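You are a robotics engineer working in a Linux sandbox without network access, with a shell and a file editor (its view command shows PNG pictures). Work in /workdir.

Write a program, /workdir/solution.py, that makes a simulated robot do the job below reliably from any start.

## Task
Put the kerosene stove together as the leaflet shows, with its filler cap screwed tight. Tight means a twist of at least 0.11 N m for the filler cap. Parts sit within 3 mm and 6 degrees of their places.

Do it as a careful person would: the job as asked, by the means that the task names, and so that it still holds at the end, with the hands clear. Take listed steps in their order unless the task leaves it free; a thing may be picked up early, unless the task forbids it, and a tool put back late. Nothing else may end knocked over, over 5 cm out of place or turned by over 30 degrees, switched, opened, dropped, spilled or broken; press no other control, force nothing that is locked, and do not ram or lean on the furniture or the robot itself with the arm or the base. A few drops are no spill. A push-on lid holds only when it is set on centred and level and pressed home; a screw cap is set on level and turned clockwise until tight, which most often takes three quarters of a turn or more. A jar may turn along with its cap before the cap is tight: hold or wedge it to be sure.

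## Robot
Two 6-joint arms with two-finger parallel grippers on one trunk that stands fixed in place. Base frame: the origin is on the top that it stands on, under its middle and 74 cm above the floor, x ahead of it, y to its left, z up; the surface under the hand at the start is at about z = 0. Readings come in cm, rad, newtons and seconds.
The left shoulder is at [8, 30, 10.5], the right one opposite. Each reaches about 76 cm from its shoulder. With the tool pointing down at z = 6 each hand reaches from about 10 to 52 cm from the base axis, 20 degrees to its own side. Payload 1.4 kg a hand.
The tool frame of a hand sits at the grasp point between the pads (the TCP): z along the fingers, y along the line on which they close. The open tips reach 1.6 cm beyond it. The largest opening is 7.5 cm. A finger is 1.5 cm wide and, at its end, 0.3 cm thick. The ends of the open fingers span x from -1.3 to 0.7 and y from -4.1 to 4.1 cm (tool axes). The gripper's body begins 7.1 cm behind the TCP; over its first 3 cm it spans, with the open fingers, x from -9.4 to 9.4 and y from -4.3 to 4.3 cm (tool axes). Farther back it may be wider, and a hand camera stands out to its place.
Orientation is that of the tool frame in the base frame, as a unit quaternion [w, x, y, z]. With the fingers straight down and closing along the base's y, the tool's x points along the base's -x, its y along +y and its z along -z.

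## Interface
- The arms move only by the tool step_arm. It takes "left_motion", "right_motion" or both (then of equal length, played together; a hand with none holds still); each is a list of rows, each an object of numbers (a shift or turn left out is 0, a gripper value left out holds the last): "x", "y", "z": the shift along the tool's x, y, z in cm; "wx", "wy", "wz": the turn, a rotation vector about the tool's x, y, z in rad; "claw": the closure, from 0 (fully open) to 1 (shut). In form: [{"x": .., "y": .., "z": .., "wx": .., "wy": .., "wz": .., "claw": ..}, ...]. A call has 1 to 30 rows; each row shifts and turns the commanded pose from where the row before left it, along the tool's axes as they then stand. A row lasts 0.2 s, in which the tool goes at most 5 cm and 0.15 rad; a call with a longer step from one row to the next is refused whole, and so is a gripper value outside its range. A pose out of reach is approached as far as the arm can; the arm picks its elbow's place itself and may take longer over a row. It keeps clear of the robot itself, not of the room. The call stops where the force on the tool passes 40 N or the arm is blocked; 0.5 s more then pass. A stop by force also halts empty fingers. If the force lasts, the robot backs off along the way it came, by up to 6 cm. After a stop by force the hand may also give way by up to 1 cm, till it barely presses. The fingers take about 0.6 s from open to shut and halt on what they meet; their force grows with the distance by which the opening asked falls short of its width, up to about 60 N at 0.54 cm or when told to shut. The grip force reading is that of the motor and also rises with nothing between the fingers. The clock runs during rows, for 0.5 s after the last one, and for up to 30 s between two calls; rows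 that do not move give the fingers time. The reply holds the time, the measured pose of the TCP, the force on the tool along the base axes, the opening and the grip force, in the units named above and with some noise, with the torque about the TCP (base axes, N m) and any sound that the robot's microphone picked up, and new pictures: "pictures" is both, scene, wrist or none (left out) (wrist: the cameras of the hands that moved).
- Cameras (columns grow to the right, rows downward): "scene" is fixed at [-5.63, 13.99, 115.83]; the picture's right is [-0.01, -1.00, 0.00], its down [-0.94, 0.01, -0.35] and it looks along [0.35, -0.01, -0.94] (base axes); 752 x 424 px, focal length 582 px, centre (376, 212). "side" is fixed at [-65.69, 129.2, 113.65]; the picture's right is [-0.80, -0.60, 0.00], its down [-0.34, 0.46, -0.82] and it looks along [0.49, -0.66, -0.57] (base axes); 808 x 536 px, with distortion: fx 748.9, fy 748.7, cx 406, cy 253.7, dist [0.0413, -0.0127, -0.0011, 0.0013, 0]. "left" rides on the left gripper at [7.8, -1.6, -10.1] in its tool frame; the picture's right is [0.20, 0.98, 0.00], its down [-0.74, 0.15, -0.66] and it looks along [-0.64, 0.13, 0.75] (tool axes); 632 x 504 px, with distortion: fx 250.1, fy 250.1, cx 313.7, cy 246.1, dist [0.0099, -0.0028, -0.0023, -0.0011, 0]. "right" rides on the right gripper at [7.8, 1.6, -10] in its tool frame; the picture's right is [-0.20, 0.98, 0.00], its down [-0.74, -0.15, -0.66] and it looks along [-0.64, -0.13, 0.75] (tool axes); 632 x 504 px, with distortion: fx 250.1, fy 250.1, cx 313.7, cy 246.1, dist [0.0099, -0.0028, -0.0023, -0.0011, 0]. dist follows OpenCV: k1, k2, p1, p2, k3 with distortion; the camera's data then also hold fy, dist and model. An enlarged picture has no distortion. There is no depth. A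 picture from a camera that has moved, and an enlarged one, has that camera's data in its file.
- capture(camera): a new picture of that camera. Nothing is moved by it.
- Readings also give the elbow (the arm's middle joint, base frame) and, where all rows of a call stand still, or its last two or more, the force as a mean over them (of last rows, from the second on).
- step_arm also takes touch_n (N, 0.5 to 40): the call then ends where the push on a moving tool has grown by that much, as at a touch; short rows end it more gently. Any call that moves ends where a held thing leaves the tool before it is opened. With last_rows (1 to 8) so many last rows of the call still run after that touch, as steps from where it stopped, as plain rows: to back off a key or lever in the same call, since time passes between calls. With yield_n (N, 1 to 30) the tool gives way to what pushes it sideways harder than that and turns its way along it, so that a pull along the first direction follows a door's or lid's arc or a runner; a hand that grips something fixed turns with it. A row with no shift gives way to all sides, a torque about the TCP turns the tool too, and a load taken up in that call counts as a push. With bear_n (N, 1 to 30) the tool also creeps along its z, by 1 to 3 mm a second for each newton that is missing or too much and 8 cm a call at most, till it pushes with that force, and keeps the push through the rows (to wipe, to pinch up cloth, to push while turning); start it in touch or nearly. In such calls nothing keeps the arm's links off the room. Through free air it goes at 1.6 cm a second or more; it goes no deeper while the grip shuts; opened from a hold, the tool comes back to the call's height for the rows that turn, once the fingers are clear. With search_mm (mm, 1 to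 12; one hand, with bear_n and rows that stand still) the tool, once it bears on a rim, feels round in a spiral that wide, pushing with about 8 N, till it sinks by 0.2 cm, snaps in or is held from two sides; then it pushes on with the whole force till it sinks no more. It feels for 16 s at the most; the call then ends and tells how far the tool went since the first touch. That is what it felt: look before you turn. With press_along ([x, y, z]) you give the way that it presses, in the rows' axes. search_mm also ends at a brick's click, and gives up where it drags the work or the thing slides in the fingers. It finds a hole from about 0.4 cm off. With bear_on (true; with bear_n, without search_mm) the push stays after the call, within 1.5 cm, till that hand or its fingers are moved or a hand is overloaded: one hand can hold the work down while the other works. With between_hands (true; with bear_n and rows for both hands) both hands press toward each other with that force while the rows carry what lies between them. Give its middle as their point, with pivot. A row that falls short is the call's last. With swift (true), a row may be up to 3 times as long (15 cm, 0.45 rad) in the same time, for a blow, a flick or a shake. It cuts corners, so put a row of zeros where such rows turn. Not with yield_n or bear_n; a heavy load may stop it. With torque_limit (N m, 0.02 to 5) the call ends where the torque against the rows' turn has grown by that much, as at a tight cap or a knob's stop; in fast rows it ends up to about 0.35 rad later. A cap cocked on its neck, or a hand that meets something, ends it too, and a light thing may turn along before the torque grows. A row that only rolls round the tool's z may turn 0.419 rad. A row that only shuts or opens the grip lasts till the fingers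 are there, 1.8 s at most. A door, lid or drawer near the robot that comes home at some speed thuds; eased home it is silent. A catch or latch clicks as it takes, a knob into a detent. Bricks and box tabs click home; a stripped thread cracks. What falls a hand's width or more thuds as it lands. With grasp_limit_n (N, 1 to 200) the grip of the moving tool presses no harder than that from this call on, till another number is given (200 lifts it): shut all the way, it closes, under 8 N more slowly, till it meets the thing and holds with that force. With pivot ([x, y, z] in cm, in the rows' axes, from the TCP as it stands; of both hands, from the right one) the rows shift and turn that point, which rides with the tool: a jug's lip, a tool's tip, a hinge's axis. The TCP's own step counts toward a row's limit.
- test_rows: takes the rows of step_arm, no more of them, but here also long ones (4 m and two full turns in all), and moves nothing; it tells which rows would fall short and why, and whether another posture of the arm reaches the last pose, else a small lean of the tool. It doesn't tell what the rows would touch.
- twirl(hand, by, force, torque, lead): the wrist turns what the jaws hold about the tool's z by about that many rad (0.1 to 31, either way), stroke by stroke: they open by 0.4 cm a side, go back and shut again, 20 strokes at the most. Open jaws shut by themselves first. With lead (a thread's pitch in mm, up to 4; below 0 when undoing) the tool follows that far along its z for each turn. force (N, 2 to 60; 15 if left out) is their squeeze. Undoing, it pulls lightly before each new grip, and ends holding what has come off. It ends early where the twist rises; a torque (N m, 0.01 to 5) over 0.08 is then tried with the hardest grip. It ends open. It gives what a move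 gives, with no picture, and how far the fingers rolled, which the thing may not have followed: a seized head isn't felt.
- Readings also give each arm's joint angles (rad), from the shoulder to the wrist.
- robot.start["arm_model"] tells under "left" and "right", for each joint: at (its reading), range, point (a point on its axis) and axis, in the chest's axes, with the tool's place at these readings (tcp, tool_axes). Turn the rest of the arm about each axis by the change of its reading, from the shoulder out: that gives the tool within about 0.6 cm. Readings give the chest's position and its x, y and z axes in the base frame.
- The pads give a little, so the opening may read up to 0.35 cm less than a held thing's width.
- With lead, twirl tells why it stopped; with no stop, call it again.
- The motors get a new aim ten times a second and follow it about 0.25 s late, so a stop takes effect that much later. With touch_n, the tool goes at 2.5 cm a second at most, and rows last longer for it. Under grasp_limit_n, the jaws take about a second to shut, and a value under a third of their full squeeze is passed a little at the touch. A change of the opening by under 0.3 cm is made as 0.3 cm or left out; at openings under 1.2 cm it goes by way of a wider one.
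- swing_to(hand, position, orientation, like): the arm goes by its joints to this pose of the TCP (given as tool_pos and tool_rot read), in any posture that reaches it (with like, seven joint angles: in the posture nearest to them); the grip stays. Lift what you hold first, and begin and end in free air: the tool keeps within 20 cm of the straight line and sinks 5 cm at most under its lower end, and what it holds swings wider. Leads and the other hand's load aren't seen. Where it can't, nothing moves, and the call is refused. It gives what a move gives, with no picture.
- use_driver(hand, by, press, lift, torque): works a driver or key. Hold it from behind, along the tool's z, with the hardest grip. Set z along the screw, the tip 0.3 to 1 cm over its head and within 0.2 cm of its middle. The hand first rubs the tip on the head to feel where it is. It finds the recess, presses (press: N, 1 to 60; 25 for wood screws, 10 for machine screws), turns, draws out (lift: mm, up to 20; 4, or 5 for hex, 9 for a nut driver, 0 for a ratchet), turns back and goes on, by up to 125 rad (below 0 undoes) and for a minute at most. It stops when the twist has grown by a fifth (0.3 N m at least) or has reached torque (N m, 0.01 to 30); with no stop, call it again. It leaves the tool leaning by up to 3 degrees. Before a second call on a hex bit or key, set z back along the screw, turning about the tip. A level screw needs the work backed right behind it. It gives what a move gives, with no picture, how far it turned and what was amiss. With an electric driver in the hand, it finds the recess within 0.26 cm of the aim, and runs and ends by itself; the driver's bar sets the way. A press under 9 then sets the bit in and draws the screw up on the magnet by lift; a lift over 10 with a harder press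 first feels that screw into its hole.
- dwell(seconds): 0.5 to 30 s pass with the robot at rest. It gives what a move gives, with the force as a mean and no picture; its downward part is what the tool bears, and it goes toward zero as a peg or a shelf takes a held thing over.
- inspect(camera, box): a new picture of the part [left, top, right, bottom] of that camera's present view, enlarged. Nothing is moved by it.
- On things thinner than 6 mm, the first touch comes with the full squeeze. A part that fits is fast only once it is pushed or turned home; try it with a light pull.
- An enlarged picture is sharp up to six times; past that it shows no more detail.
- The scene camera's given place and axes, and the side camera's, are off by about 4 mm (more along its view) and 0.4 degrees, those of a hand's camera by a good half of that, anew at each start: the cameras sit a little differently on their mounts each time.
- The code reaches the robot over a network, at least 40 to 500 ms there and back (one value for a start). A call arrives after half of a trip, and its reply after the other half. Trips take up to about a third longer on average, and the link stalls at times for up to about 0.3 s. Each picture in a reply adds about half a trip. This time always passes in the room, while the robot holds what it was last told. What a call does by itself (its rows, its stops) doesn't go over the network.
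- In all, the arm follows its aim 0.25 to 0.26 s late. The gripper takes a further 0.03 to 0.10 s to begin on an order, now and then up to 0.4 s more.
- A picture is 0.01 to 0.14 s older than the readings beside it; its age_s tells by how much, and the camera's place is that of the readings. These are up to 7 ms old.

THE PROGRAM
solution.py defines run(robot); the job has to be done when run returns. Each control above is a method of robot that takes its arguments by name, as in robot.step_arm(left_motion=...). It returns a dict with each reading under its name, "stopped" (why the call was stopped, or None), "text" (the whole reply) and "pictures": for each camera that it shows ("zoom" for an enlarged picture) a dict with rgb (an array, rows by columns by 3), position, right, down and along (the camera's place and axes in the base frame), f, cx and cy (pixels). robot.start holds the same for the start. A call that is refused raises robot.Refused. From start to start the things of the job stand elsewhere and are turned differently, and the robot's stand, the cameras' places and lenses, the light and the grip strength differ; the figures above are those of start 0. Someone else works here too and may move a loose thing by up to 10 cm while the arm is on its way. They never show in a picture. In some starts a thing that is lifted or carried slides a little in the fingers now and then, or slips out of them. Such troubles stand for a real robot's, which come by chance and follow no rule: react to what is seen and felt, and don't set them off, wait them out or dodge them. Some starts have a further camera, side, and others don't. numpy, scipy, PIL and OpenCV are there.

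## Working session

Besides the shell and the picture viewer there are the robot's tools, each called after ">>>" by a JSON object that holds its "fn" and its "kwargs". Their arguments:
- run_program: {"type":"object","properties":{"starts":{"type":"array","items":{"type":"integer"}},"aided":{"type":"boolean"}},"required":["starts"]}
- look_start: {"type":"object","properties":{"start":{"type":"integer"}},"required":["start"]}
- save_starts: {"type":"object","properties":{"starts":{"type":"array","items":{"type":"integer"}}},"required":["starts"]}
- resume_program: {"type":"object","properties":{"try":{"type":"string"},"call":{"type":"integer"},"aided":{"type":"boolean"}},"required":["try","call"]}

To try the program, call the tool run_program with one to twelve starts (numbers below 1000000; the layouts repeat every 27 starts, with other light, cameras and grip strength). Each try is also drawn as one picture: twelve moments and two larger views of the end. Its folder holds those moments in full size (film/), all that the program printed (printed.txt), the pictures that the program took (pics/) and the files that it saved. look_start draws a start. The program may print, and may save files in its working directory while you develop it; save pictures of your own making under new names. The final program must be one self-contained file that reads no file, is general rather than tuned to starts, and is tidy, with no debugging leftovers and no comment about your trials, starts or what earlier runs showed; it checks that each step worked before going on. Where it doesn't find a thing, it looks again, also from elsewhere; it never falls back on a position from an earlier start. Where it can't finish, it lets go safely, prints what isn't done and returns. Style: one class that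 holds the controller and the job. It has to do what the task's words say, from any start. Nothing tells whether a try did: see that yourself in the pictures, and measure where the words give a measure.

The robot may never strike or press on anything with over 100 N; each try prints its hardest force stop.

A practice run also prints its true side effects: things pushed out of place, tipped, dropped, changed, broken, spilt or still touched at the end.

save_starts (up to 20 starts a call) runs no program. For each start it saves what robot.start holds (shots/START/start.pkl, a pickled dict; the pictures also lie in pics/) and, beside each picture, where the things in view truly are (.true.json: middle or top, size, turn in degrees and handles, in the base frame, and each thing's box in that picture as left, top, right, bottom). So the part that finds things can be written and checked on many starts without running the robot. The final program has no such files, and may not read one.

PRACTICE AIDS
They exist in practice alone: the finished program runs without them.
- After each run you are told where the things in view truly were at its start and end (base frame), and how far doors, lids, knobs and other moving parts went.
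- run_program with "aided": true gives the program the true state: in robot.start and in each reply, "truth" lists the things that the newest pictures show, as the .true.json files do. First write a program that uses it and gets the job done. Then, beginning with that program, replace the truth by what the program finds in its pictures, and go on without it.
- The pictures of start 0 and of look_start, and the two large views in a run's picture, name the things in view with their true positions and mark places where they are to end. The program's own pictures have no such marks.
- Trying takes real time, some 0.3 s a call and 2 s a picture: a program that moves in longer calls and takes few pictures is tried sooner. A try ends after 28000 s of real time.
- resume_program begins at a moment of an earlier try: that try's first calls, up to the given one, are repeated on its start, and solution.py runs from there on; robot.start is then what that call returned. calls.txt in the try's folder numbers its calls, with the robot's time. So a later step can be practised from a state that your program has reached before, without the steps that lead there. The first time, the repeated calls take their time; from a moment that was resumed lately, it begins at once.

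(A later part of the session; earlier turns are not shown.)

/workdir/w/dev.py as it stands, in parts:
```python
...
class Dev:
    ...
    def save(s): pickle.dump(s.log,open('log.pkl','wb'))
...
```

View /tmp/ends.png

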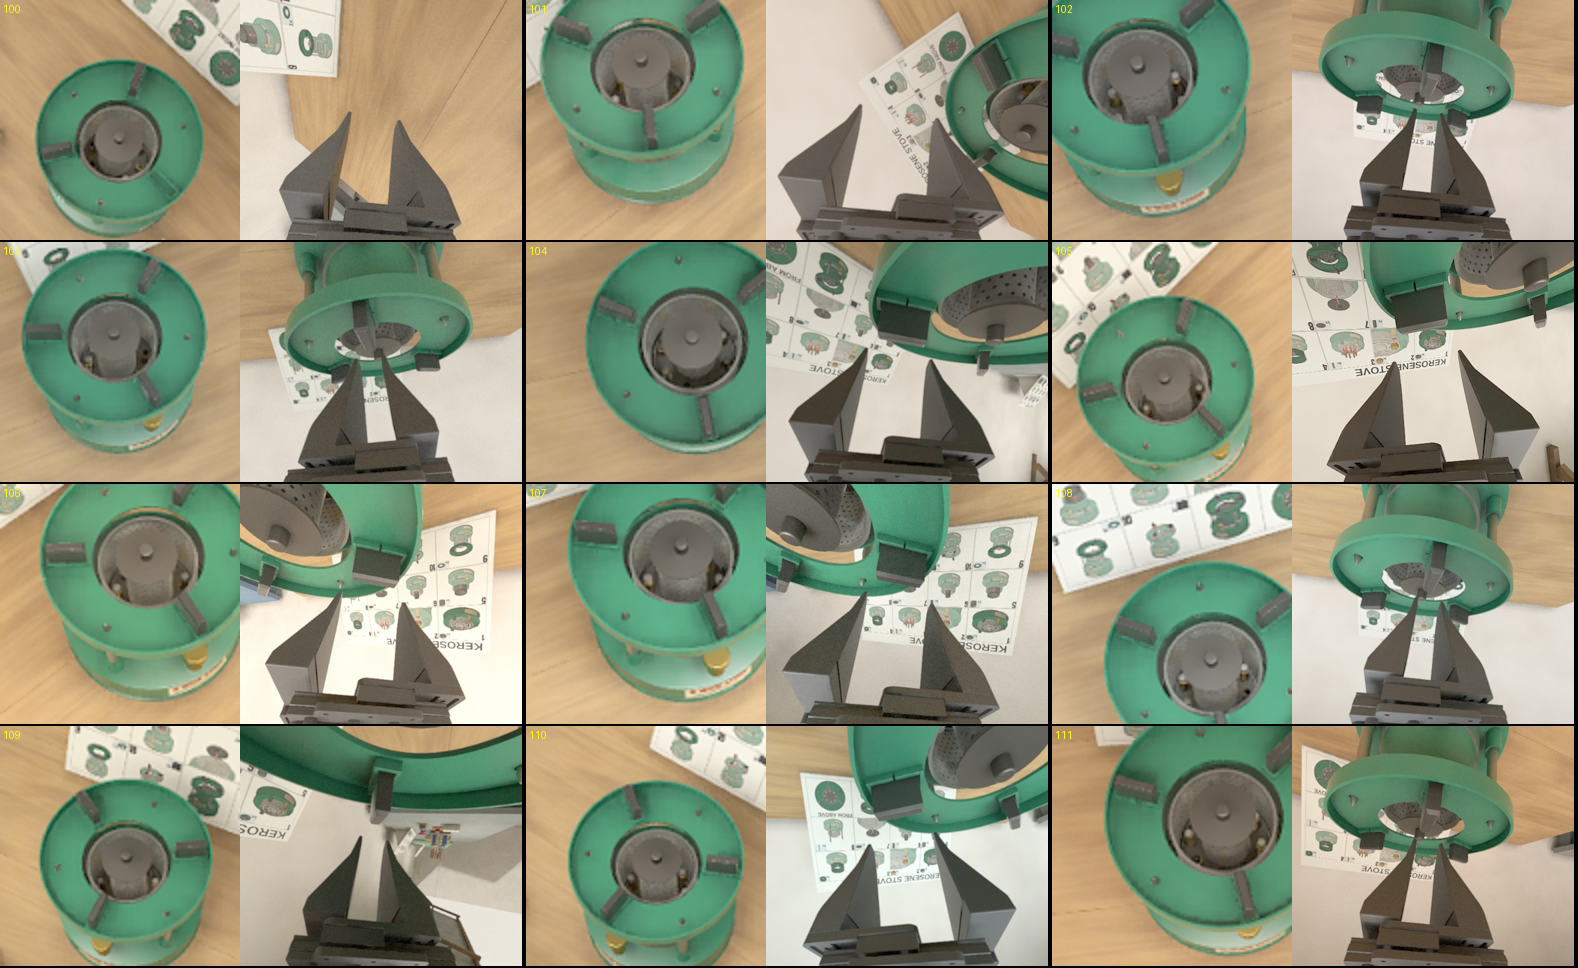

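View /workdir/runs/029_start100/film.png

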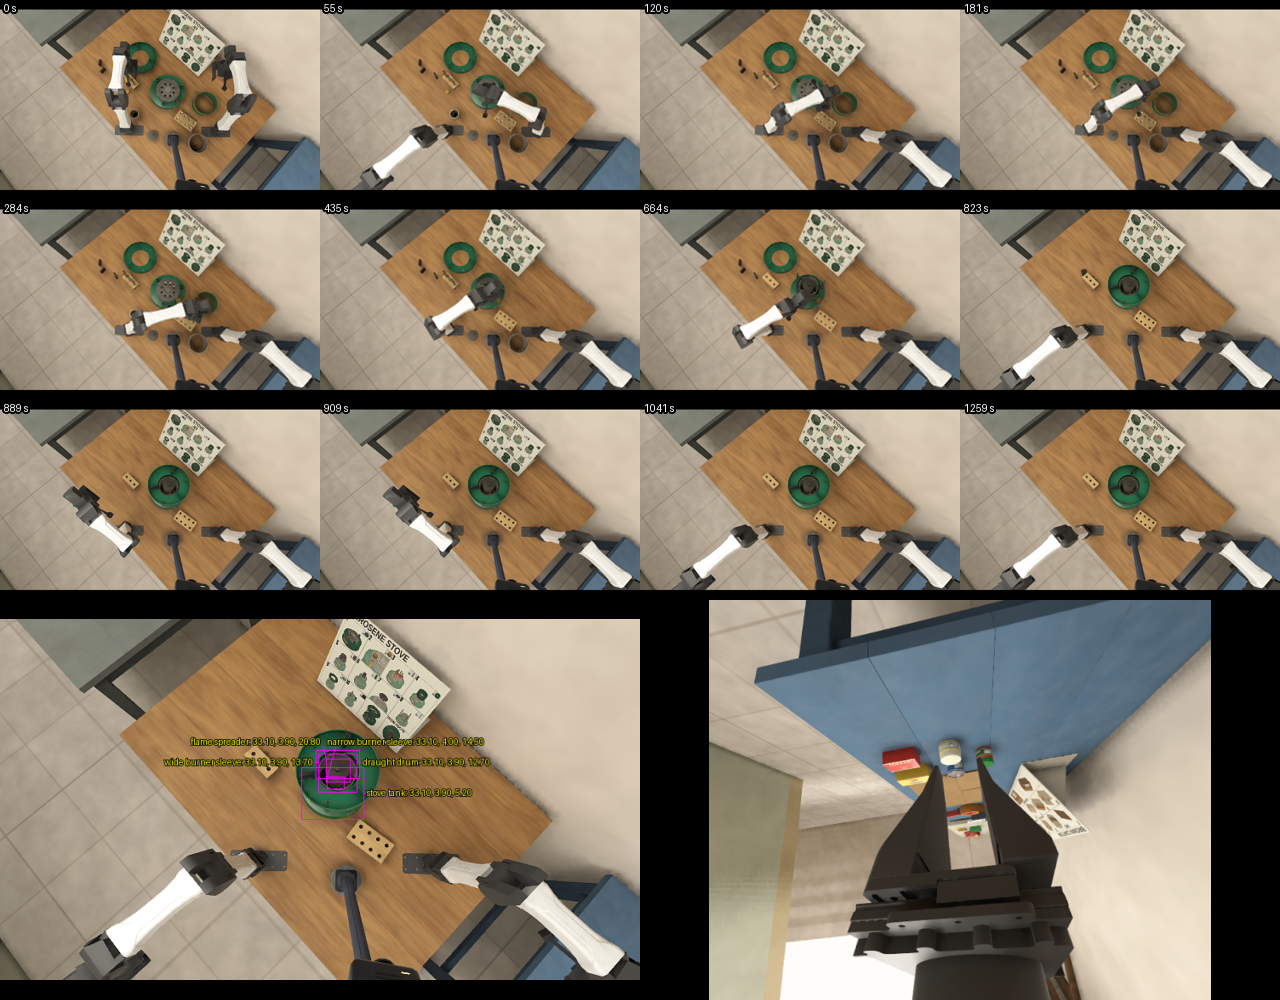

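```bash
cd /workdir/runs/029_start100; wc -l calls.txt; tail -n 190 calls.txt | cut -c1-170; ls pics | grep png | tail -n 70 | tr '\n' ' '
```

```text
795 calls.txt
606 889.7 s inspect
607 892.5 s capture
608 894.1 s step_arm
609 895.3 s step_arm
610 895.4 s capture
611 895.5 s inspect
612 895.6 s inspect
613 895.8 s inspect
614 895.9 s inspect
615 896.0 s inspect
616 896.2 s inspect
617 896.3 s inspect
618 896.4 s inspect
619 896.5 s inspect
620 899.7 s capture
621 901.3 s step_arm
622 902.5 s step_arm
623 902.6 s capture
624 902.7 s inspect
625 902.8 s inspect
626 902.9 s inspect
627 903.0 s inspect
628 903.2 s inspect
629 903.3 s inspect
630 903.4 s inspect
631 903.5 s inspect
632 903.7 s inspect
633 906.3 s capture
634 908.0 s step_arm
635 909.2 s step_arm
636 909.3 s capture
637 909.4 s inspect
638 909.5 s inspect
639 909.6 s inspect
640 909.8 s inspect
641 909.9 s inspect
642 910.0 s inspect
643 910.1 s inspect
644 910.3 s inspect
645 910.4 s inspect
646 913.2 s capture
647 916.3 s step_arm
648 917.2 s step_arm
649 918.8 s step_arm
650 922.5 s step_arm
651 922.5 s capture
652 922.6 s inspect
653 922.8 s inspect
654 922.9 s inspect
655 923.0 s inspect
656 923.1 s inspect
657 923.3 s inspect
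658 923.4 s inspect
659 923.5 s inspect
660 923.6 s inspect
661 934.5 s step_arm
662 934.5 s capture
663 935.4 s step_arm
664 937.2 s step_arm
665 938.0 s step_arm
666 938.8 s step_arm
667 939.6 s step_arm
668 940.3 s step_arm
669 941.1 s step_arm
670 941.9 s step_arm
671 943.5 s step_arm
672 944.7 s step_arm
673 959.7 s step_arm
674 964.5 s step_arm
675 969.3 s step_arm
676 969.3 s capture
677 970.4 s step_arm
678 970.5 s inspect
679 972.5 s step_arm
680 973.5 s step_arm
681 974.4 s step_arm
682 975.2 s step_arm
683 976.0 s step_arm
684 976.8 s step_arm
685 978.7 s step_arm
686 979.7 s step_arm
687 981.3 s step_arm
688 981.4 s capture
689 992.8 s step_arm
690 999.0 s step_arm
691 1022.8 s capture
692 1022.9 s inspect
693 1023.0 s inspect
694 1023.1 s inspect
695 1023.2 s inspect
696 1023.3 s inspect
697 1023.4 s inspect
698 1023.5 s inspect
699 1023.7 s inspect
700 1023.8 s inspect
701 1032.8 s step_arm
702 1032.8 s capture
703 1033.1 s capture
704 1033.9 s step_arm
705 1035.5 s step_arm
706 1041.3 s step_arm
707 1041.4 s capture
708 1041.5 s inspect
709 1041.6 s inspect
710 1041.8 s inspect
711 1041.9 s inspect
712 1042.0 s inspect
713 1042.1 s inspect
714 1042.3 s inspect
715 1042.4 s inspect
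716 1042.5 s inspect
717 1048.2 s step_arm
718 1048.3 s capture
719 1051.1 s step_arm
720 1051.2 s capture
721 1056.1 s step_arm
722 1056.2 s capture
723 1061.2 s step_arm
724 1061.3 s capture
725 1064.6 s step_arm
726 1064.6 s capture
727 1069.1 s step_arm
728 1069.1 s capture
729 1072.8 s step_arm
730 1072.9 s capture
731 1077.6 s step_arm
732 1081.2 s step_arm
733 1081.3 s capture
734 1087.0 s step_arm
735 1091.3 s step_arm
736 1095.6 s step_arm
737 1099.2 s step_arm
738 1099.3 s capture
739 1102.3 s step_arm
740 1102.4 s capture
741 1107.0 s step_arm
742 1107.0 s capture
743 1112.9 s step_arm
744 1113.0 s capture
745 1118.5 s step_arm
746 1118.6 s capture
747 1121.9 s step_arm
748 1121.9 s capture
749 1126.1 s step_arm
750 1126.2 s capture
751 1131.3 s step_arm
752 1135.0 s step_arm
753 1135.1 s capture
754 1138.9 s step_arm
755 1139.0 s capture
756 1142.2 s step_arm
757 1142.3 s capture
758 1146.2 s step_arm
759 1146.3 s capture
760 1151.2 s step_arm
761 1156.5 s step_arm
762 1156.6 s capture
763 1160.3 s step_arm
764 1160.5 s capture
765 1165.2 s step_arm
766 1169.2 s step_arm
767 1173.5 s step_arm
768 1173.6 s capture
769 1178.6 s step_arm
770 1183.3 s step_arm
771 1187.3 s step_arm
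772 1187.3 s capture
773 1192.1 s step_arm
774 1196.0 s step_arm
775 1199.3 s step_arm
776 1199.4 s capture
777 1204.7 s step_arm
778 1208.7 s step_arm
779 1208.8 s capture
780 1214.0 s step_arm
781 1217.7 s step_arm
782 1221.8 s step_arm
783 1225.3 s step_arm
784 1225.4 s capture
785 1229.1 s step_arm
786 1229.2 s capture
787 1234.5 s step_arm
788 1234.6 s capture
789 1241.4 s step_arm
790 1246.6 s step_arm
791 1246.7 s capture
792 1250.6 s step_arm
793 1250.7 s capture
794 1252.9 s step_arm
795 1259.3 s step_arm
692_zoom.png 693_zoom.png 694_zoom.png 695_left.png 700_scene.png 701_zoom.png 702_zoom.png 703_zoom.png 704_zoom.png 705_zoom.png 706_zoom.png 707_zoom.png 708_zoom.png 709_zoom.png 711_left.png 725_left.png 727_zoom.png 738_left.png 741_scene.png 742_zoom.png 743_zoom.png 744_zoom.png 745_zoom.png 746_zoom.png 747_zoom.png 748_zoom.png 749_zoom.png 750_zoom.png 752_left.png 753_left.png 757_scene.png 758_zoom.png 759_zoom.png 760_zoom.png 761_zoom.png 762_zoom.png 763_zoom.png 764_zoom.png 765_zoom.png 766_zoom.png 768_left.png 770_left.png 772_left.png 774_left.png 776_left.png 778_left.png 780_left.png 783_left.png 789_right.png 791_right.png 793_right.png 795_right.png 797_right.png 799_right.png 801_right.png 804_left.png 806_left.png 808_left.png 810_left.png 813_right.png 816_right.png 820_left.png 824_right.png 828_left.png 831_left.png 837_right.png 839_right.png 841_right.png 844_left.png 846_left.png 
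```

```bash
cd /workdir/runs/029_start100; sed -n 470,606p calls.txt | awk '{printf "%s:%s:%s  ", $1,$2,substr($4,1,4)} END{print ""}'; ls pics | grep png | awk -F_ '$1>500 && $1<700' | tr '\n' ' '; cat pics/695_left.json
```

```text
470:720.1:step  471:723.9:step  472:724.0:insp  473:724.2:insp  474:728.5:step  475:732.3:step  476:733.1:step  477:733.9:step  478:734.9:step  479:737.1:step  480:738.7:step  481:739.6:step  482:741.2:step  483:741.3:capt  484:745.7:step  485:745.7:capt  486:747.4:step  487:747.5:capt  488:749.0:step  489:750.0:step  490:751.3:step  491:753.3:step  492:753.4:capt  493:754.4:step  494:756.0:step  495:756.8:swin  496:762.2:step  497:762.3:capt  498:762.4:insp  499:762.5:insp  500:762.6:insp  501:762.8:insp  502:762.9:insp  503:763.0:insp  504:763.1:insp  505:763.3:insp  506:763.4:insp  507:770.9:step  508:771.0:capt  509:772.8:step  510:773.8:step  511:774.7:step  512:775.9:step  513:780.9:step  514:780.9:capt  515:782.4:step  516:782.4:insp  517:783.6:swin  518:787.6:step  519:791.4:step  520:791.5:insp  521:791.7:insp  522:796.0:step  523:800.0:step  524:800.8:step  525:801.6:step  526:802.5:step  527:803.2:step  528:805.2:step  529:806.8:step  530:807.8:step  531:809.4:step  532:809.5:capt  533:813.9:step  534:814.0:capt  535:814.5:capt  536:815.5:step  537:816.9:step  538:823.1:step  539:823.2:capt  540:823.3:insp  541:823.4:insp  542:823.5:insp  543:823.6:insp  544:823.8:insp  545:823.9:insp  546:824.0:insp  547:824.1:insp  548:824.3:insp  549:825.4:capt  550:825.5:insp  551:825.6:insp  552:825.7:insp  553:825.9:insp  554:826.0:insp  555:826.1:insp  556:826.2:insp  557:826.4:insp  558:826.5:insp  559:827.7:capt  560:827.9:insp  561:828.0:insp  562:828.1:insp  563:828.2:insp  564:828.3:insp  565:828.5:insp  566:828.6:insp  567:828.7:insp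  568:828.8:insp  569:834.2:step  570:834.2:capt  571:837.8:step  572:837.9:capt  573:842.5:step  574:842.5:capt  575:852.6:step  576:852.7:capt  577:853.6:step  578:854.4:step  579:855.1:step  580:856.0:step  581:857.8:step  582:858.6:step  583:859.4:step  584:860.2:step  585:861.0:step  586:861.8:step  587:862.5:step  588:864.0:step  589:865.8:step  590:873.5:step  591:877.9:step  592:878.0:capt  593:878.1:capt  594:879.8:step  595:884.5:step  596:888.5:step  597:888.6:capt  598:888.7:insp  599:888.8:insp  600:888.9:insp  601:889.0:insp  602:889.1:insp  603:889.3:insp  604:889.4:insp  605:889.5:insp  606:889.7:insp  
501_left.png 503_left.png 513_left.png 515_zoom.png 518_zoom.png 519_zoom.png 530_left.png 532_left.png 534_left.png 539_left.png 544_scene.png 545_zoom.png 546_zoom.png 547_zoom.png 548_zoom.png 549_zoom.png 550_zoom.png 551_zoom.png 552_zoom.png 553_zoom.png 555_left.png 561_left.png 563_zoom.png 567_zoom.png 568_zoom.png 580_left.png 582_left.png 583_left.png 587_scene.png 588_zoom.png 589_zoom.png 590_zoom.png 591_zoom.png 592_zoom.png 593_zoom.png 594_zoom.png 595_zoom.png 596_zoom.png 597_scene.png 598_zoom.png 599_zoom.png 600_zoom.png 601_zoom.png 602_zoom.png 603_zoom.png 604_zoom.png 605_zoom.png 606_zoom.png 607_scene.png 608_zoom.png 609_zoom.png 610_zoom.png 611_zoom.png 612_zoom.png 613_zoom.png 614_zoom.png 615_zoom.png 616_zoom.png 618_left.png 620_left.png 622_left.png 624_left.png 641_left.png 642_left.png 646_scene.png 647_zoom.png 648_zoom.png 649_zoom.png 650_zoom.png 651_zoom.png 652_zoom.png 653_zoom.png 654_zoom.png 655_zoom.png 656_left.png 659_scene.png 660_zoom.png 661_zoom.png 662_zoom.png 663_zoom.png 664_zoom.png 665_zoom.png 666_zoom.png 667_zoom.png 668_zoom.png 669_left.png 672_scene.png 673_zoom.png 674_zoom.png 675_zoom.png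 676_zoom.png 677_zoom.png 678_zoom.png 679_zoom.png 680_zoom.png 681_zoom.png 682_left.png 685_scene.png 686_zoom.png 687_zoom.png 688_zoom.png 689_zoom.png 690_zoom.png 691_zoom.png 692_zoom.png 693_zoom.png 694_zoom.png 695_left.png {"position": [12.98, 35.04, 34.04], "right": [-0.8196, 0.5558, -0.1394], "down": [-0.0433, 0.1824, 0.9823], "along": [0.5713, 0.8111, -0.1254], "f": 250.1, "cx": 313.7, "cy": 246.1, "fy": 250.1, "dist": [0.0099, -0.0028, -0.0023, -0.0011, 0], "model": "radial", "age_s": 0.039}
```

```bash
cd /workdir/w; wc -l src/*.py; cat src/e_job.py | sed -n 1,420p
```

```text
   768 src/a_base.py
   671 src/b_est.py
   157 src/c_motion.py
   255 src/d_plan.py
   490 src/e_job.py
  2341 total

    # ------------------------------------------------------------ looking

    def calibrate(self, arm):
        """Looks at the tank and at what stands around it from several sides to learn the arm's errors."""
        yaws = np.radians(np.arange(0, 360, 15))
        tools, costs = [], []
        for rank, landmark in enumerate((self.tank, self.plate, self.drum, self.wide, self.wick_rack)):
            if self.known(landmark) and landmark.parent is None:
                top = max(self.pose(member)[2, 3] + member.shape.height for member in self.family(landmark))
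                above = shift(*self.pose(landmark)[:2, 3], top) @ turn(2, yaws)
                for tilt, away in product((0.3, 0.5, 0.7, 0.9), (9, 14, 20)):
                    tools.append(above @ turn(1, np.pi - tilt) @ shift(1, 0, -away))
                    costs.append(self.strain(arm, tools[-1], (0, -4), FULL_OPENING) + 3 * np.sqrt(rank))
        postures, costs = self.posture(arm, np.vstack(tools)), np.hstack(costs)
        sightings = 0
        for opening in (6.0, 4.0, 2.0) * 3:
            goal = postures[costs.argmin()]
            costs += 5 * np.exp(-length(np.nan_to_num(postures - goal)) ** 2 / 0.8)
            self.travel(arm, goal, opening)
            view = self.hand_view(arm)
            self.see_fingers(view, arm)
            sightings += bool(self.see_around(view, 0))
            if sightings == 3:
                self.note("errors", self.state[arm.errors] * 100, self.state[arm.foot.block] * 10, self.state[arm.camera.block] * 10)
                return
        raise Trouble(f"the {arm.side} hand's camera does not see the things")

    def survey(self, suspect=None):
        """Checks in the scene camera's picture that the loose things are where they were, and seeks the others.

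        The suspect is a thing that a hand has missed; every third time, it is left to the hands to seek it.
        """
        view = self.scene_view()
        if self.table is None:
            self.learn_table(view)
        for thing in filter(self.known, self.loose):
            stands = thing.parent is None and not self.is_lying(thing)
            if thing is suspect:
                thing.failures += 1
                if not (stands and thing.failures % 3
                        and self.see(view, thing, 0.5, 0.2, whole=True, extras=JOGGED[:2])):
                    self.lose(thing)
            elif stands and self.has_gone(view, thing):
                self.lose(thing)
        for thing in self.loose:
            if thing.base is None and (thing is not suspect or thing.failures % 3):
                self.find(view, thing)
                self.note("  find", thing.kind, self.known(thing) and to_step(self.pose(thing)))

    def stations(self, thing):
        """Where to look for a thing: around where it last was, or else first where the scene camera is blind."""
        room = self.free_room()[::10, ::10]
        places = np.insert(MAP_PLACES[::10, ::10][room > 1], 2, 0, 1)
        if thing.last.any():
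            yield from [thing.last * (1, 1, 0.4)] * 3
            odds = np.exp(-length(places - thing.last) / 15)
        else:
            view = make_view(self.robot.start["pictures"]["scene"], self.scene)
            pixels = project(view, apply(inverse(self.pose(self.scene)), places))
            shown = in_picture(view, pixels, 15) & ~self.hidden(view, places)
            odds = np.where(shown, 0.1, 1) * np.exp(-room[room > 1] / 15)
        odds *= (places[:, 0] > -3) & (np.min([length(places - arm.stand[:3, 3]) for arm in self.arms], 0) < 62)
        nearness = np.exp(-(length(places - places[:, None]) / 15) ** 4)
        for _ in range(18):
            best = (nearness @ odds).argmax()
            odds *= 1 - 0.9 * nearness[best]
            yield places[best]

    def is_borne_out(self, thing):
        """Whether a find counts.  Much looks like a support, so the first sight of one is only taken as a lead."""
        lead, thing.lead = thing.lead, self.middle(thing)
        if thing.kind == "support" and (lead is None or length(lead - thing.lead) > 2):
            thing.parent = thing.base = thing.seat = None
        return self.known(thing)

    def seek(self, thing):
        """Looks for a thing with the free hands' cameras; tells whether it was found.

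        A lead that a view gives is followed up from other sides.
        """
        eyes = [self.pose(self.scene)[:3, 3]]
        for station in self.stations(thing):
            for _ in range(4):
                point = station if thing.lead is None else thing.lead
                arm = min(self.arms, key=lambda one: (bool(one.held), length(one.stand[:3, 3] - point)))
                with suppress(Trouble):
                    if not self.other(arm).held:
                        self.park(self.other(arm))
                    self.travel(arm, self.viewpoint(arm, point, 0.8 if thing.kind in RODS else 1.1, eyes[-3:]))
                    view = self.hand_view(arm)
                    self.see_around(view)
                    eyes.append(self.pose(arm.camera)[:3, 3])
                    self.note("SEEK", thing.kind, point, eyes[-1] - point)
                    if self.find(view, thing) and self.is_borne_out(thing):
                        return True
                if thing.lead is None:
                    break
            else:
                self.lose(thing)
        return False

    # ------------------------------------------------------------ handling parts

    def approach(self, arm, tool, opening):
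        """Goes to a low pose by way of a high one, from which it checks that nothing below has been moved."""
        goal = self.posture(arm, tool)
        high = raised(self.pose(arm.foot), goal, 16 - tool[2, 3])
        if tool[2, 3] < 13 and not arm.shunned and self.gaps(arm, high[None], hand_balls(opening), [arm.body])[0] > 1:
            self.travel(arm, high, opening)
            view = self.hand_view(arm)
            for thing in self.near(view, 30):
                if self.has_gone(view, thing):
                    raise missing(thing)
        self.travel(arm, goal, opening)

    def sight(self, arm, thing):
        """Makes sure from close by where a part is."""
        view = self.hand_view(arm)
        holder_shows = self.see_holder(view, thing.parent)
        if not self.is_lying(thing):
            seen = self.see(view, thing, 0.35, extras=ASKEW[:2] if thing.parent else JOGGED)
            seen = seen or (thing.parent and holder_shows and not arm.shunned)
        elif thing.kind in RODS:
            seen = self.see_rod(view, thing)
        else:
            seen = self.see(view, thing, 0.35, extras=JOGGED) or not self.has_gone(view, thing)
        if not seen:
            raise missing(thing if holder_shows else self.root(thing))

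    def take(self, job):
        """Looks at a part from above, grips it and lifts it clear."""
        arm, thing, grip = job.arm, job.thing, job.grip
        slack = (0.03, 0.03, 0.03, 0.1, 0.1, 0.12)
        rise = self.rise(thing, self.pose(thing), grip)
        if self.is_lying(thing):
            rise = max(rise, self.free_height(thing, self.pose(thing)))
        self.approach(arm, shift(z=rise) @ self.pose(thing) @ job.hold @ job.skew, grip.opening)
        self.sight(arm, thing)
        goal = self.pose(thing) @ job.hold @ job.skew
        if self.is_lying(thing):
            goals = np.array([goal @ shift(y=aside) for aside in (0, -0.3, 0.3)])
            gaps = self.clearance(moved_balls(goals, hand_balls(grip.opening)), [thing, arm.body], -3)
            goal = goals[np.minimum(gaps, 0.5).argmax()]
            self.settle(arm, arm.hand, shift(z=rise - 0.4) @ goal, slack)
        try:
            self.glide(arm, [shift(z=rise - 0.8) @ goal, goal])
            self.settle(arm, arm.hand, goal, slack)
        except Stopped:
            if abs(self.miss(arm.hand, goal)[3:] / (0.35, 0.35, 0.6)).max() > 1:
                raise
        lift = self.free_height(thing, self.pose(thing))
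        astray = to_step(self.pose(thing, arm.hand) @ job.hold @ job.skew)
        self.set_fingers(arm, 0)
        self.note("width", arm.opening, self.reply[arm.side + "_finger_force"], "astray", astray * 10)
        if not self.is_gripping(arm, grip):
            raise Trouble(f"the fingers missed the {thing.kind}", None if thing.parent else thing)
        doubts = ((0.04, 0.02, 0.06, 0.1, 0.05, 0.08) if grip.wall
                  else (0.015, 0.03, 0.015, 0.2, 0.02, 0.2) if self.is_lying(thing)
                  else (0.008, 0.015, 0.012, 0.06, 0.02, 0.06) + length(to_step(job.skew)[:3]) * ASKEW[2] * grip.play)
        self.put(thing, arm.hand, to_pose(astray * ALONG_PADS) @ inverse(job.hold), doubts)
        arm.held, arm.grip, thing.failures = thing, grip, 0
        self.lift(arm, lift + 0.5)
        self.note("lifted", lift, self.pose(thing)[2, 3], arm.opening)
        if not self.is_gripping(arm, grip):
            if arm.opening > 0.05:
                self.lift(arm, -0.9)
            raise Trouble(f"the {thing.kind} slid through the fingers")

    def is_gripping(self, arm, grip):
        return abs(arm.opening - grip.width) < 0.5 and arm.opening > 0.05

    def see_holder(self, view, holder):
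        """Whether a view shows a rack or the stove where it is expected; the bare table is always there."""
        if holder not in self.family(self.tank):
            self.see_around(view)
            return holder is None or any(self.see(view, holder, whole=whole, extras=JOGGED) for whole in (True, False))
        seen = [self.see(view, self.tank, 0.45, shown=0.08, extras=JOGGED[:2])]
        seen += [self.see(view, member, 0.45, shown=0.08) for member in self.family(self.tank)[1:]
                 if member.shape.radius > 2.5 or member.kind == "leg"]
        return any(seen) or self.see(view, self.tank, 0.45, shown=0.05, whole=True, extras=JOGGED)

    def above_seat(self, job, height, aside=(0, 0)):
        """The pose of a job's part at some height above its seat."""
        return shift(*aside, height) @ self.pose(job.seat.parent) @ job.target

    def aim(self, job, arm, zoom=1.0):
        """Looks at the held part and at what it goes into; tells whether the latter shows."""
        view = self.hand_view(arm, self.above_seat(job, job.seat.depth + 1.5)[:3, 3], zoom)
        if not self.is_gripping(job.arm, job.arm.grip):
            raise Trouble(f"the {job.thing.kind} slipped out of the fingers")
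        seen = self.see_holder(view, job.seat.parent)
        if job.seat.parent is self.plate:
            points, tangents, _ = self.edges_in_view(view, self.plate)
            view.blocked |= edge_mask(view, self.pose(self.plate, view.camera), points, 0.2 * tangents)
        self.see_held(view, job.thing, job.grip.play)
        if job.thing.kind == "leg" and job.thing.last.any() and arm is job.arm and self.see_reversed(view, job.thing):
            raise Trouble("the leg is held upside down")
        return seen

    def watch(self, job):
        """Has the free hand look from the side at the held part and its seat; tells whether the latter shows."""
        free, mouth = self.other(job.arm), self.above_seat(job, job.seat.depth + 0.3)[:3, 3]
        try:
            self.travel(free, self.viewpoint(free, mouth, 0.6, [self.pose(job.arm.camera)[:3, 3]], [job.thing]))
        except NoWay:
            return False
        self.note("WATCH", self.pose(free.camera)[:3, 3] - mouth)
        far = length(self.pose(free.camera)[:3, 3] - mouth)
        self.loosen(job.thing, SLID[1] * job.grip.play / 3)
        seen = self.aim(job, free, far / 18)
        if seen and job.thing.shape.radius < 2.5:
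            self.aim(job, free, far / 7)
        self.park(free)
        return seen

    def height(self, job):
        """How far a job's part is above its seat."""
        return -self.miss(job.thing, self.above_seat(job, 0))[5]

    def wriggle(self, job, aside):
        """Pushes a part that has caught on a rim gently down and moves it round in a small circle."""
        middle = shift(*self.miss(job.thing, self.above_seat(job, 0, aside))[3:5]) @ self.pose(job.arm.hand)
        circle = [shift(*polar(0.25, angle)) @ middle for angle in np.arange(9) * np.pi / 4]
        self.glide(job.arm, [middle, *circle, middle], 0.03, free=False, push=2.5)

    def lower(self, job, aside, slack):
        """Lowers the lined-up part slowly and in stages; tells whether it went in all the way.

        The plate gives way a little under a support that has caught on its slot's rim, so that has to sink well beyond.
        """
        arm, thing, depth, caught = job.arm, job.thing, job.seat.depth, np.inf

        def sinks_to(height):
            loose = slack * (2.5, 2.5, 1, 0.6, 0.6, 0.4) if height > depth - 1.2 else slack
            push = WEIGHTS[thing.kind] * (height < -0.2)
            self.nudge(arm, thing, self.above_seat(job, height, aside), loose, 0.05, free=False, push=push)
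            self.note("dip" if height > depth - 1.2 else "down", self.miss(thing, self.above_seat(job, max(height, 0))) * 10, "F", self.reply[arm.side + "_force"])
            return self.height(job) < max(height, 0) + 0.42

        for stage in [*np.arange(depth - 0.8, -0.1, -0.9), -0.25]:
            if (stage > -0.2 and self.height(job) < stage) or sinks_to(stage):
                continue
            if thing.shape.radius > 2.5 or not depth:
                return False
            caught = self.height(job)
            self.wriggle(job, aside)
            self.note("WRIGGLE", self.miss(thing, self.above_seat(job, max(stage, 0))) * 10, "F", self.reply[arm.side + "_force"])
            if not sinks_to(np.clip(self.height(job), -0.25, stage)):
                return False
        return job.seat.parent is not self.plate or self.height(job) < caught - 0.45

    def set_in(self, job):
        """Carries the held part over its seat, lines it up and lowers it in."""
        arm, thing, depth = job.arm, job.thing, job.seat.depth

        def tool(height):
            return self.above_seat(job, height) @ self.pose(arm.hand, thing)

        lift = max(self.free_height(thing, self.above_seat(job, 0)), depth + 1.5)
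        self.travel(arm, raised(self.pose(arm.foot), self.posture(arm, tool(depth + 1.5)), lift - depth - 1.5))
        if not (self.aim(job, arm) or self.watch(job)):
            raise missing(self.root(job.seat.parent))
        if not np.isfinite(self.strain(arm, tool(0)[None], (0, depth + 0.5), arm.opening, [thing])):
            raise Trouble(f"the {thing.kind} cannot be set in as it is held")
        self.glide(arm, [tool(max(lift - 1.5, depth + 1.2)), tool(depth + 0.5)])
        small, delicate = thing.shape.radius < 2.5, depth and (job.grip.rough or thing.kind == "support")
        fine = 0.07 if small else 0.1
        slack = np.array([0.015, 0.015, {"plate": 0.008, "support": 0.02}.get(thing.kind, 0.3), fine, fine, 0.25])
        sight = np.arctan2(*(tool(0) - self.pose(arm.camera))[1::-1, 3])
        for attempt, aside in enumerate([(0, 0)] * 4 + [polar(0.2, sight + k * np.pi / 2) for k in (2, 0, 1, 3)]):
            seen = self.aim(job, arm, 1 + small)
            if attempt in (2, 4) or (attempt == 1 and not seen) or (attempt < 2 and delicate):
                self.watch(job)
            self.settle(arm, thing, self.above_seat(job, depth + 0.4, aside), slack)
            if self.lower(job, aside, slack):
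                return
            self.lift(arm, self.miss(thing, self.above_seat(job, depth + 0.6))[5])
        raise Trouble(f"the {thing.kind} does not go in")

    def let_go(self, job):
        """Opens the fingers, draws back and checks that the part sits as it should."""
        arm, thing, seat = job.arm, job.thing, job.seat
        felt = -self.miss(thing, self.above_seat(job, 0))[5]
        self.set_fingers(arm, job.grip.release)
        arm.held = None
        self.put(thing, seat.parent, job.target, (0.02, 0.02, 0.02, 0.05, 0.05, 0.1) if seat.parent else ON_TABLE)
        self.lift(arm, self.rise(thing, self.pose(thing), job.grip))
        eyes = []
        for tolerance in (0.55, 0.55, 0.8):
            view = self.hand_view(arm)
            self.see_holder(view, seat.parent)
            seen = self.see(view, thing, 0.35, extras=ASKEW)
            self.note("seated", to_step(inverse(job.target) @ self.pose(thing, seat.parent)) * 10, "felt", felt * 10, seen)
            if not seat.parent or (seen and self.sits(thing, job.target, tolerance)):
                return
            eyes.append(self.pose(arm.camera)[:3, 3])
            with suppress(NoWay):
                self.travel(arm, self.viewpoint(arm, self.middle(thing), 0.6, eyes, [thing]))
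        raise Trouble(f"the {thing.kind} does not sit in its place", None if seen else thing)

    def screw(self, job):
        """Turns the cap clockwise, stroke by stroke, until it resists three times running."""
        arm, cap, grip = job.arm, self.cap, job.grip
        height = CAP_LOOSE

        def tool(yaw, rise=0.0):
            return self.pose(self.tank) @ shift(*FILLER, height + rise) @ turn(2, yaw) @ grip.pose

        def yaw_now(near):
            across = self.pose(arm.hand, self.tank)[:2, 1]
            return near + (np.arctan2(-across[0], across[1]) - near + np.pi) % (2 * np.pi) - np.pi

        across = grip.pose[:2, 1]
        grip = Record(**{**vars(grip), "pose": turn(2, -np.arctan2(-across[0], across[1])) @ grip.pose})
        start = yaw_now(0)
        offsets = np.radians(np.arange(0, 181, 10))
        usable = [np.cumprod(self.strain(arm, tool(start + sign * offsets), (0,), grip.release, [cap]) < 8).sum()
                  for sign in (-1, 1)]
        low = start - offsets[max(usable[0] - 1, 1)]
        high = min(start + offsets[max(usable[1] - 1, 0)], low + np.pi)
        self.note("stroke", np.degrees([low, start, high]))
        turned, stops = 0.0, []
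        while turned < 25:
            while start > low + 0.15:
                stroke = [tool(yaw, -0.15) for yaw in np.linspace(start, low, int((start - low) / 0.3) + 2)[1:]]
                try:
                    self.glide(arm, stroke, 0.5, free=False, push=WEIGHTS["cap"], torque_limit=CAP_TORQUE)
                    turned, start = turned + start - low, low
                except Stopped as stop:
                    if "torque" not in str(stop):
                        raise
                    turned, start = turned + start - yaw_now(start), yaw_now(start)
                    stops.append(turned)
                self.note("turn", turned, stops, "miss", self.miss(arm.hand, tool(start)) * 10, "F", self.reply[arm.side + "_force"], "T", self.reply[arm.side + "_wrist_torque"], arm.opening)
                if len(stops) > 2 and stops[-1] - stops[-3] < 0.3:
                    job.target = shift(*FILLER, CAP_TIGHT)
                    return
            self.set_fingers(arm, grip.release)
            arm.held = None
            self.put(cap, self.tank, shift(*FILLER, height), (0.03, 0.03, 0, 0.04, 0.04, 0.2))
            start = high
            self.glide(arm, [tool(yaw) for yaw in np.linspace(low, high, 12)[1:]], 0.85)
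            view = self.hand_view(arm)
            self.see(view, self.tank, extras=JOGGED[:2])
            self.see(view, cap)
            height = self.pose(cap, self.tank)[2, 3]
            self.note("cap", to_step(shift(*np.negative(FILLER)) @ self.pose(cap, self.tank)), to_step(self.pose(self.tank)))
            self.settle(arm, arm.hand, tool(high), (0.02, 0.02, 0.2, 0.08, 0.08, 0.12))
            self.set_fingers(arm, 0)
        raise Trouble("the cap does not get tight")

    def mount(self, things, seats):
        """Brings one of the things into one of the seats, or to a spot on the way there."""
        job = self.plan(things, seats)
        final = job.seat in seats
        self.note("=====", job.thing.kind, job.arm.side, job.cost, "tilt", job.grip.tilt, "w", job.grip.width, "t", self.reply["t"], "" if final else f"RELAY {job.target[:2, 3]}")
        for arm in self.arms:
            if arm is not job.arm:
                self.park(arm)
        if not job.arm.held:
            self.take(job)
        self.set_in(job)
        if job.thing is self.cap and final:
            self.screw(job)
        self.let_go(job)
        if final:
            job.thing.seat = job.seat
        elif job.thing.kind in RODS and self.is_lying(job.thing):
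            self.lose(job.thing)
        for arm in self.arms:
            arm.shunned = []
        for thing in self.loose:
            thing.failures = 0

    def put_down(self, arm):
        """The last resort for a held part: lowers it as far as there is room and lets go of it."""
        stand, joints = self.pose(arm.foot), self.true_joints(arm)
        postures = np.array([raised(stand, joints, -depth) for depth in np.arange(0, 35, 0.3)])
        clear = np.cumprod(self.gaps(arm, postures, self.in_hand(arm, arm.opening + 1), [arm.body, arm.held]) > 0.2)
        with suppress(Trouble):
            self.move(arm, [self.readings_for(arm, postures[:max(clear.sum(), 1)])], 0.4, free=False)
        self.set_fingers(arm, arm.opening + 1)
        self.lose(arm.held)
        arm.held = None

    def withdraw(self, arm):
        """Takes an arm out of the way; one that holds a part stays over the table."""
        aside = np.r_[0.35 * PARKED[arm.side][0], TUCKED[1:]] if arm.held else PARKED[arm.side]
        for _ in range(3):
            with suppress(Trouble):
                self.lift(arm, 4)
            with suppress(Trouble):
                return self.travel(arm, aside + self.offsets(arm))

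    def recover(self, trouble):
        """Draws the arms back, keeping what they still hold, and looks where things are now."""
        for arm in self.arms:
            if self.is_parked(arm):
                continue
            self.hand_view(arm)
            arm.shunned.append(self.true_joints(arm))
            if arm.held and ("left the tool" in str(trouble) or not self.is_gripping(arm, arm.grip)):
                self.lose(arm.held)
                arm.held = None
            with suppress(Trouble):
                if not arm.held:
                    self.set_fingers(arm, arm.opening + 1.2)
                elif arm.held.failures < 4:
                    arm.held.failures += 1
                else:
                    self.put_down(arm)
            self.withdraw(arm)
        self.survey(trouble.suspect)

    # ------------------------------------------------------------ the job

    def leaflet_steps(self):
        """The leaflet's steps: the parts of each, and the seats that they go into."""
        middle = np.eye(4)
```

```bash
cd /workdir/runs/029_start100; python3 - <<'E'
from PIL import Image, ImageDraw
names=['534_left','539_left','555_left','618_left','620_left','622_left','624_left','641_left','642_left','656_left','711_left','725_left']
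W,H=474,378
im=Image.new('RGB',(W*4,H*3))
for i,n in enumerate(names):
    p=Image.open(f'pics/{n}.png').convert('RGB').resize((W,H))
    ImageDraw.Draw(p).text((3,3),n,fill=(255,255,0))
    im.paste(p,(i%4*W,i//4*H))
im.save('/tmp/m100.png')
E
```

```text
(no output)
```

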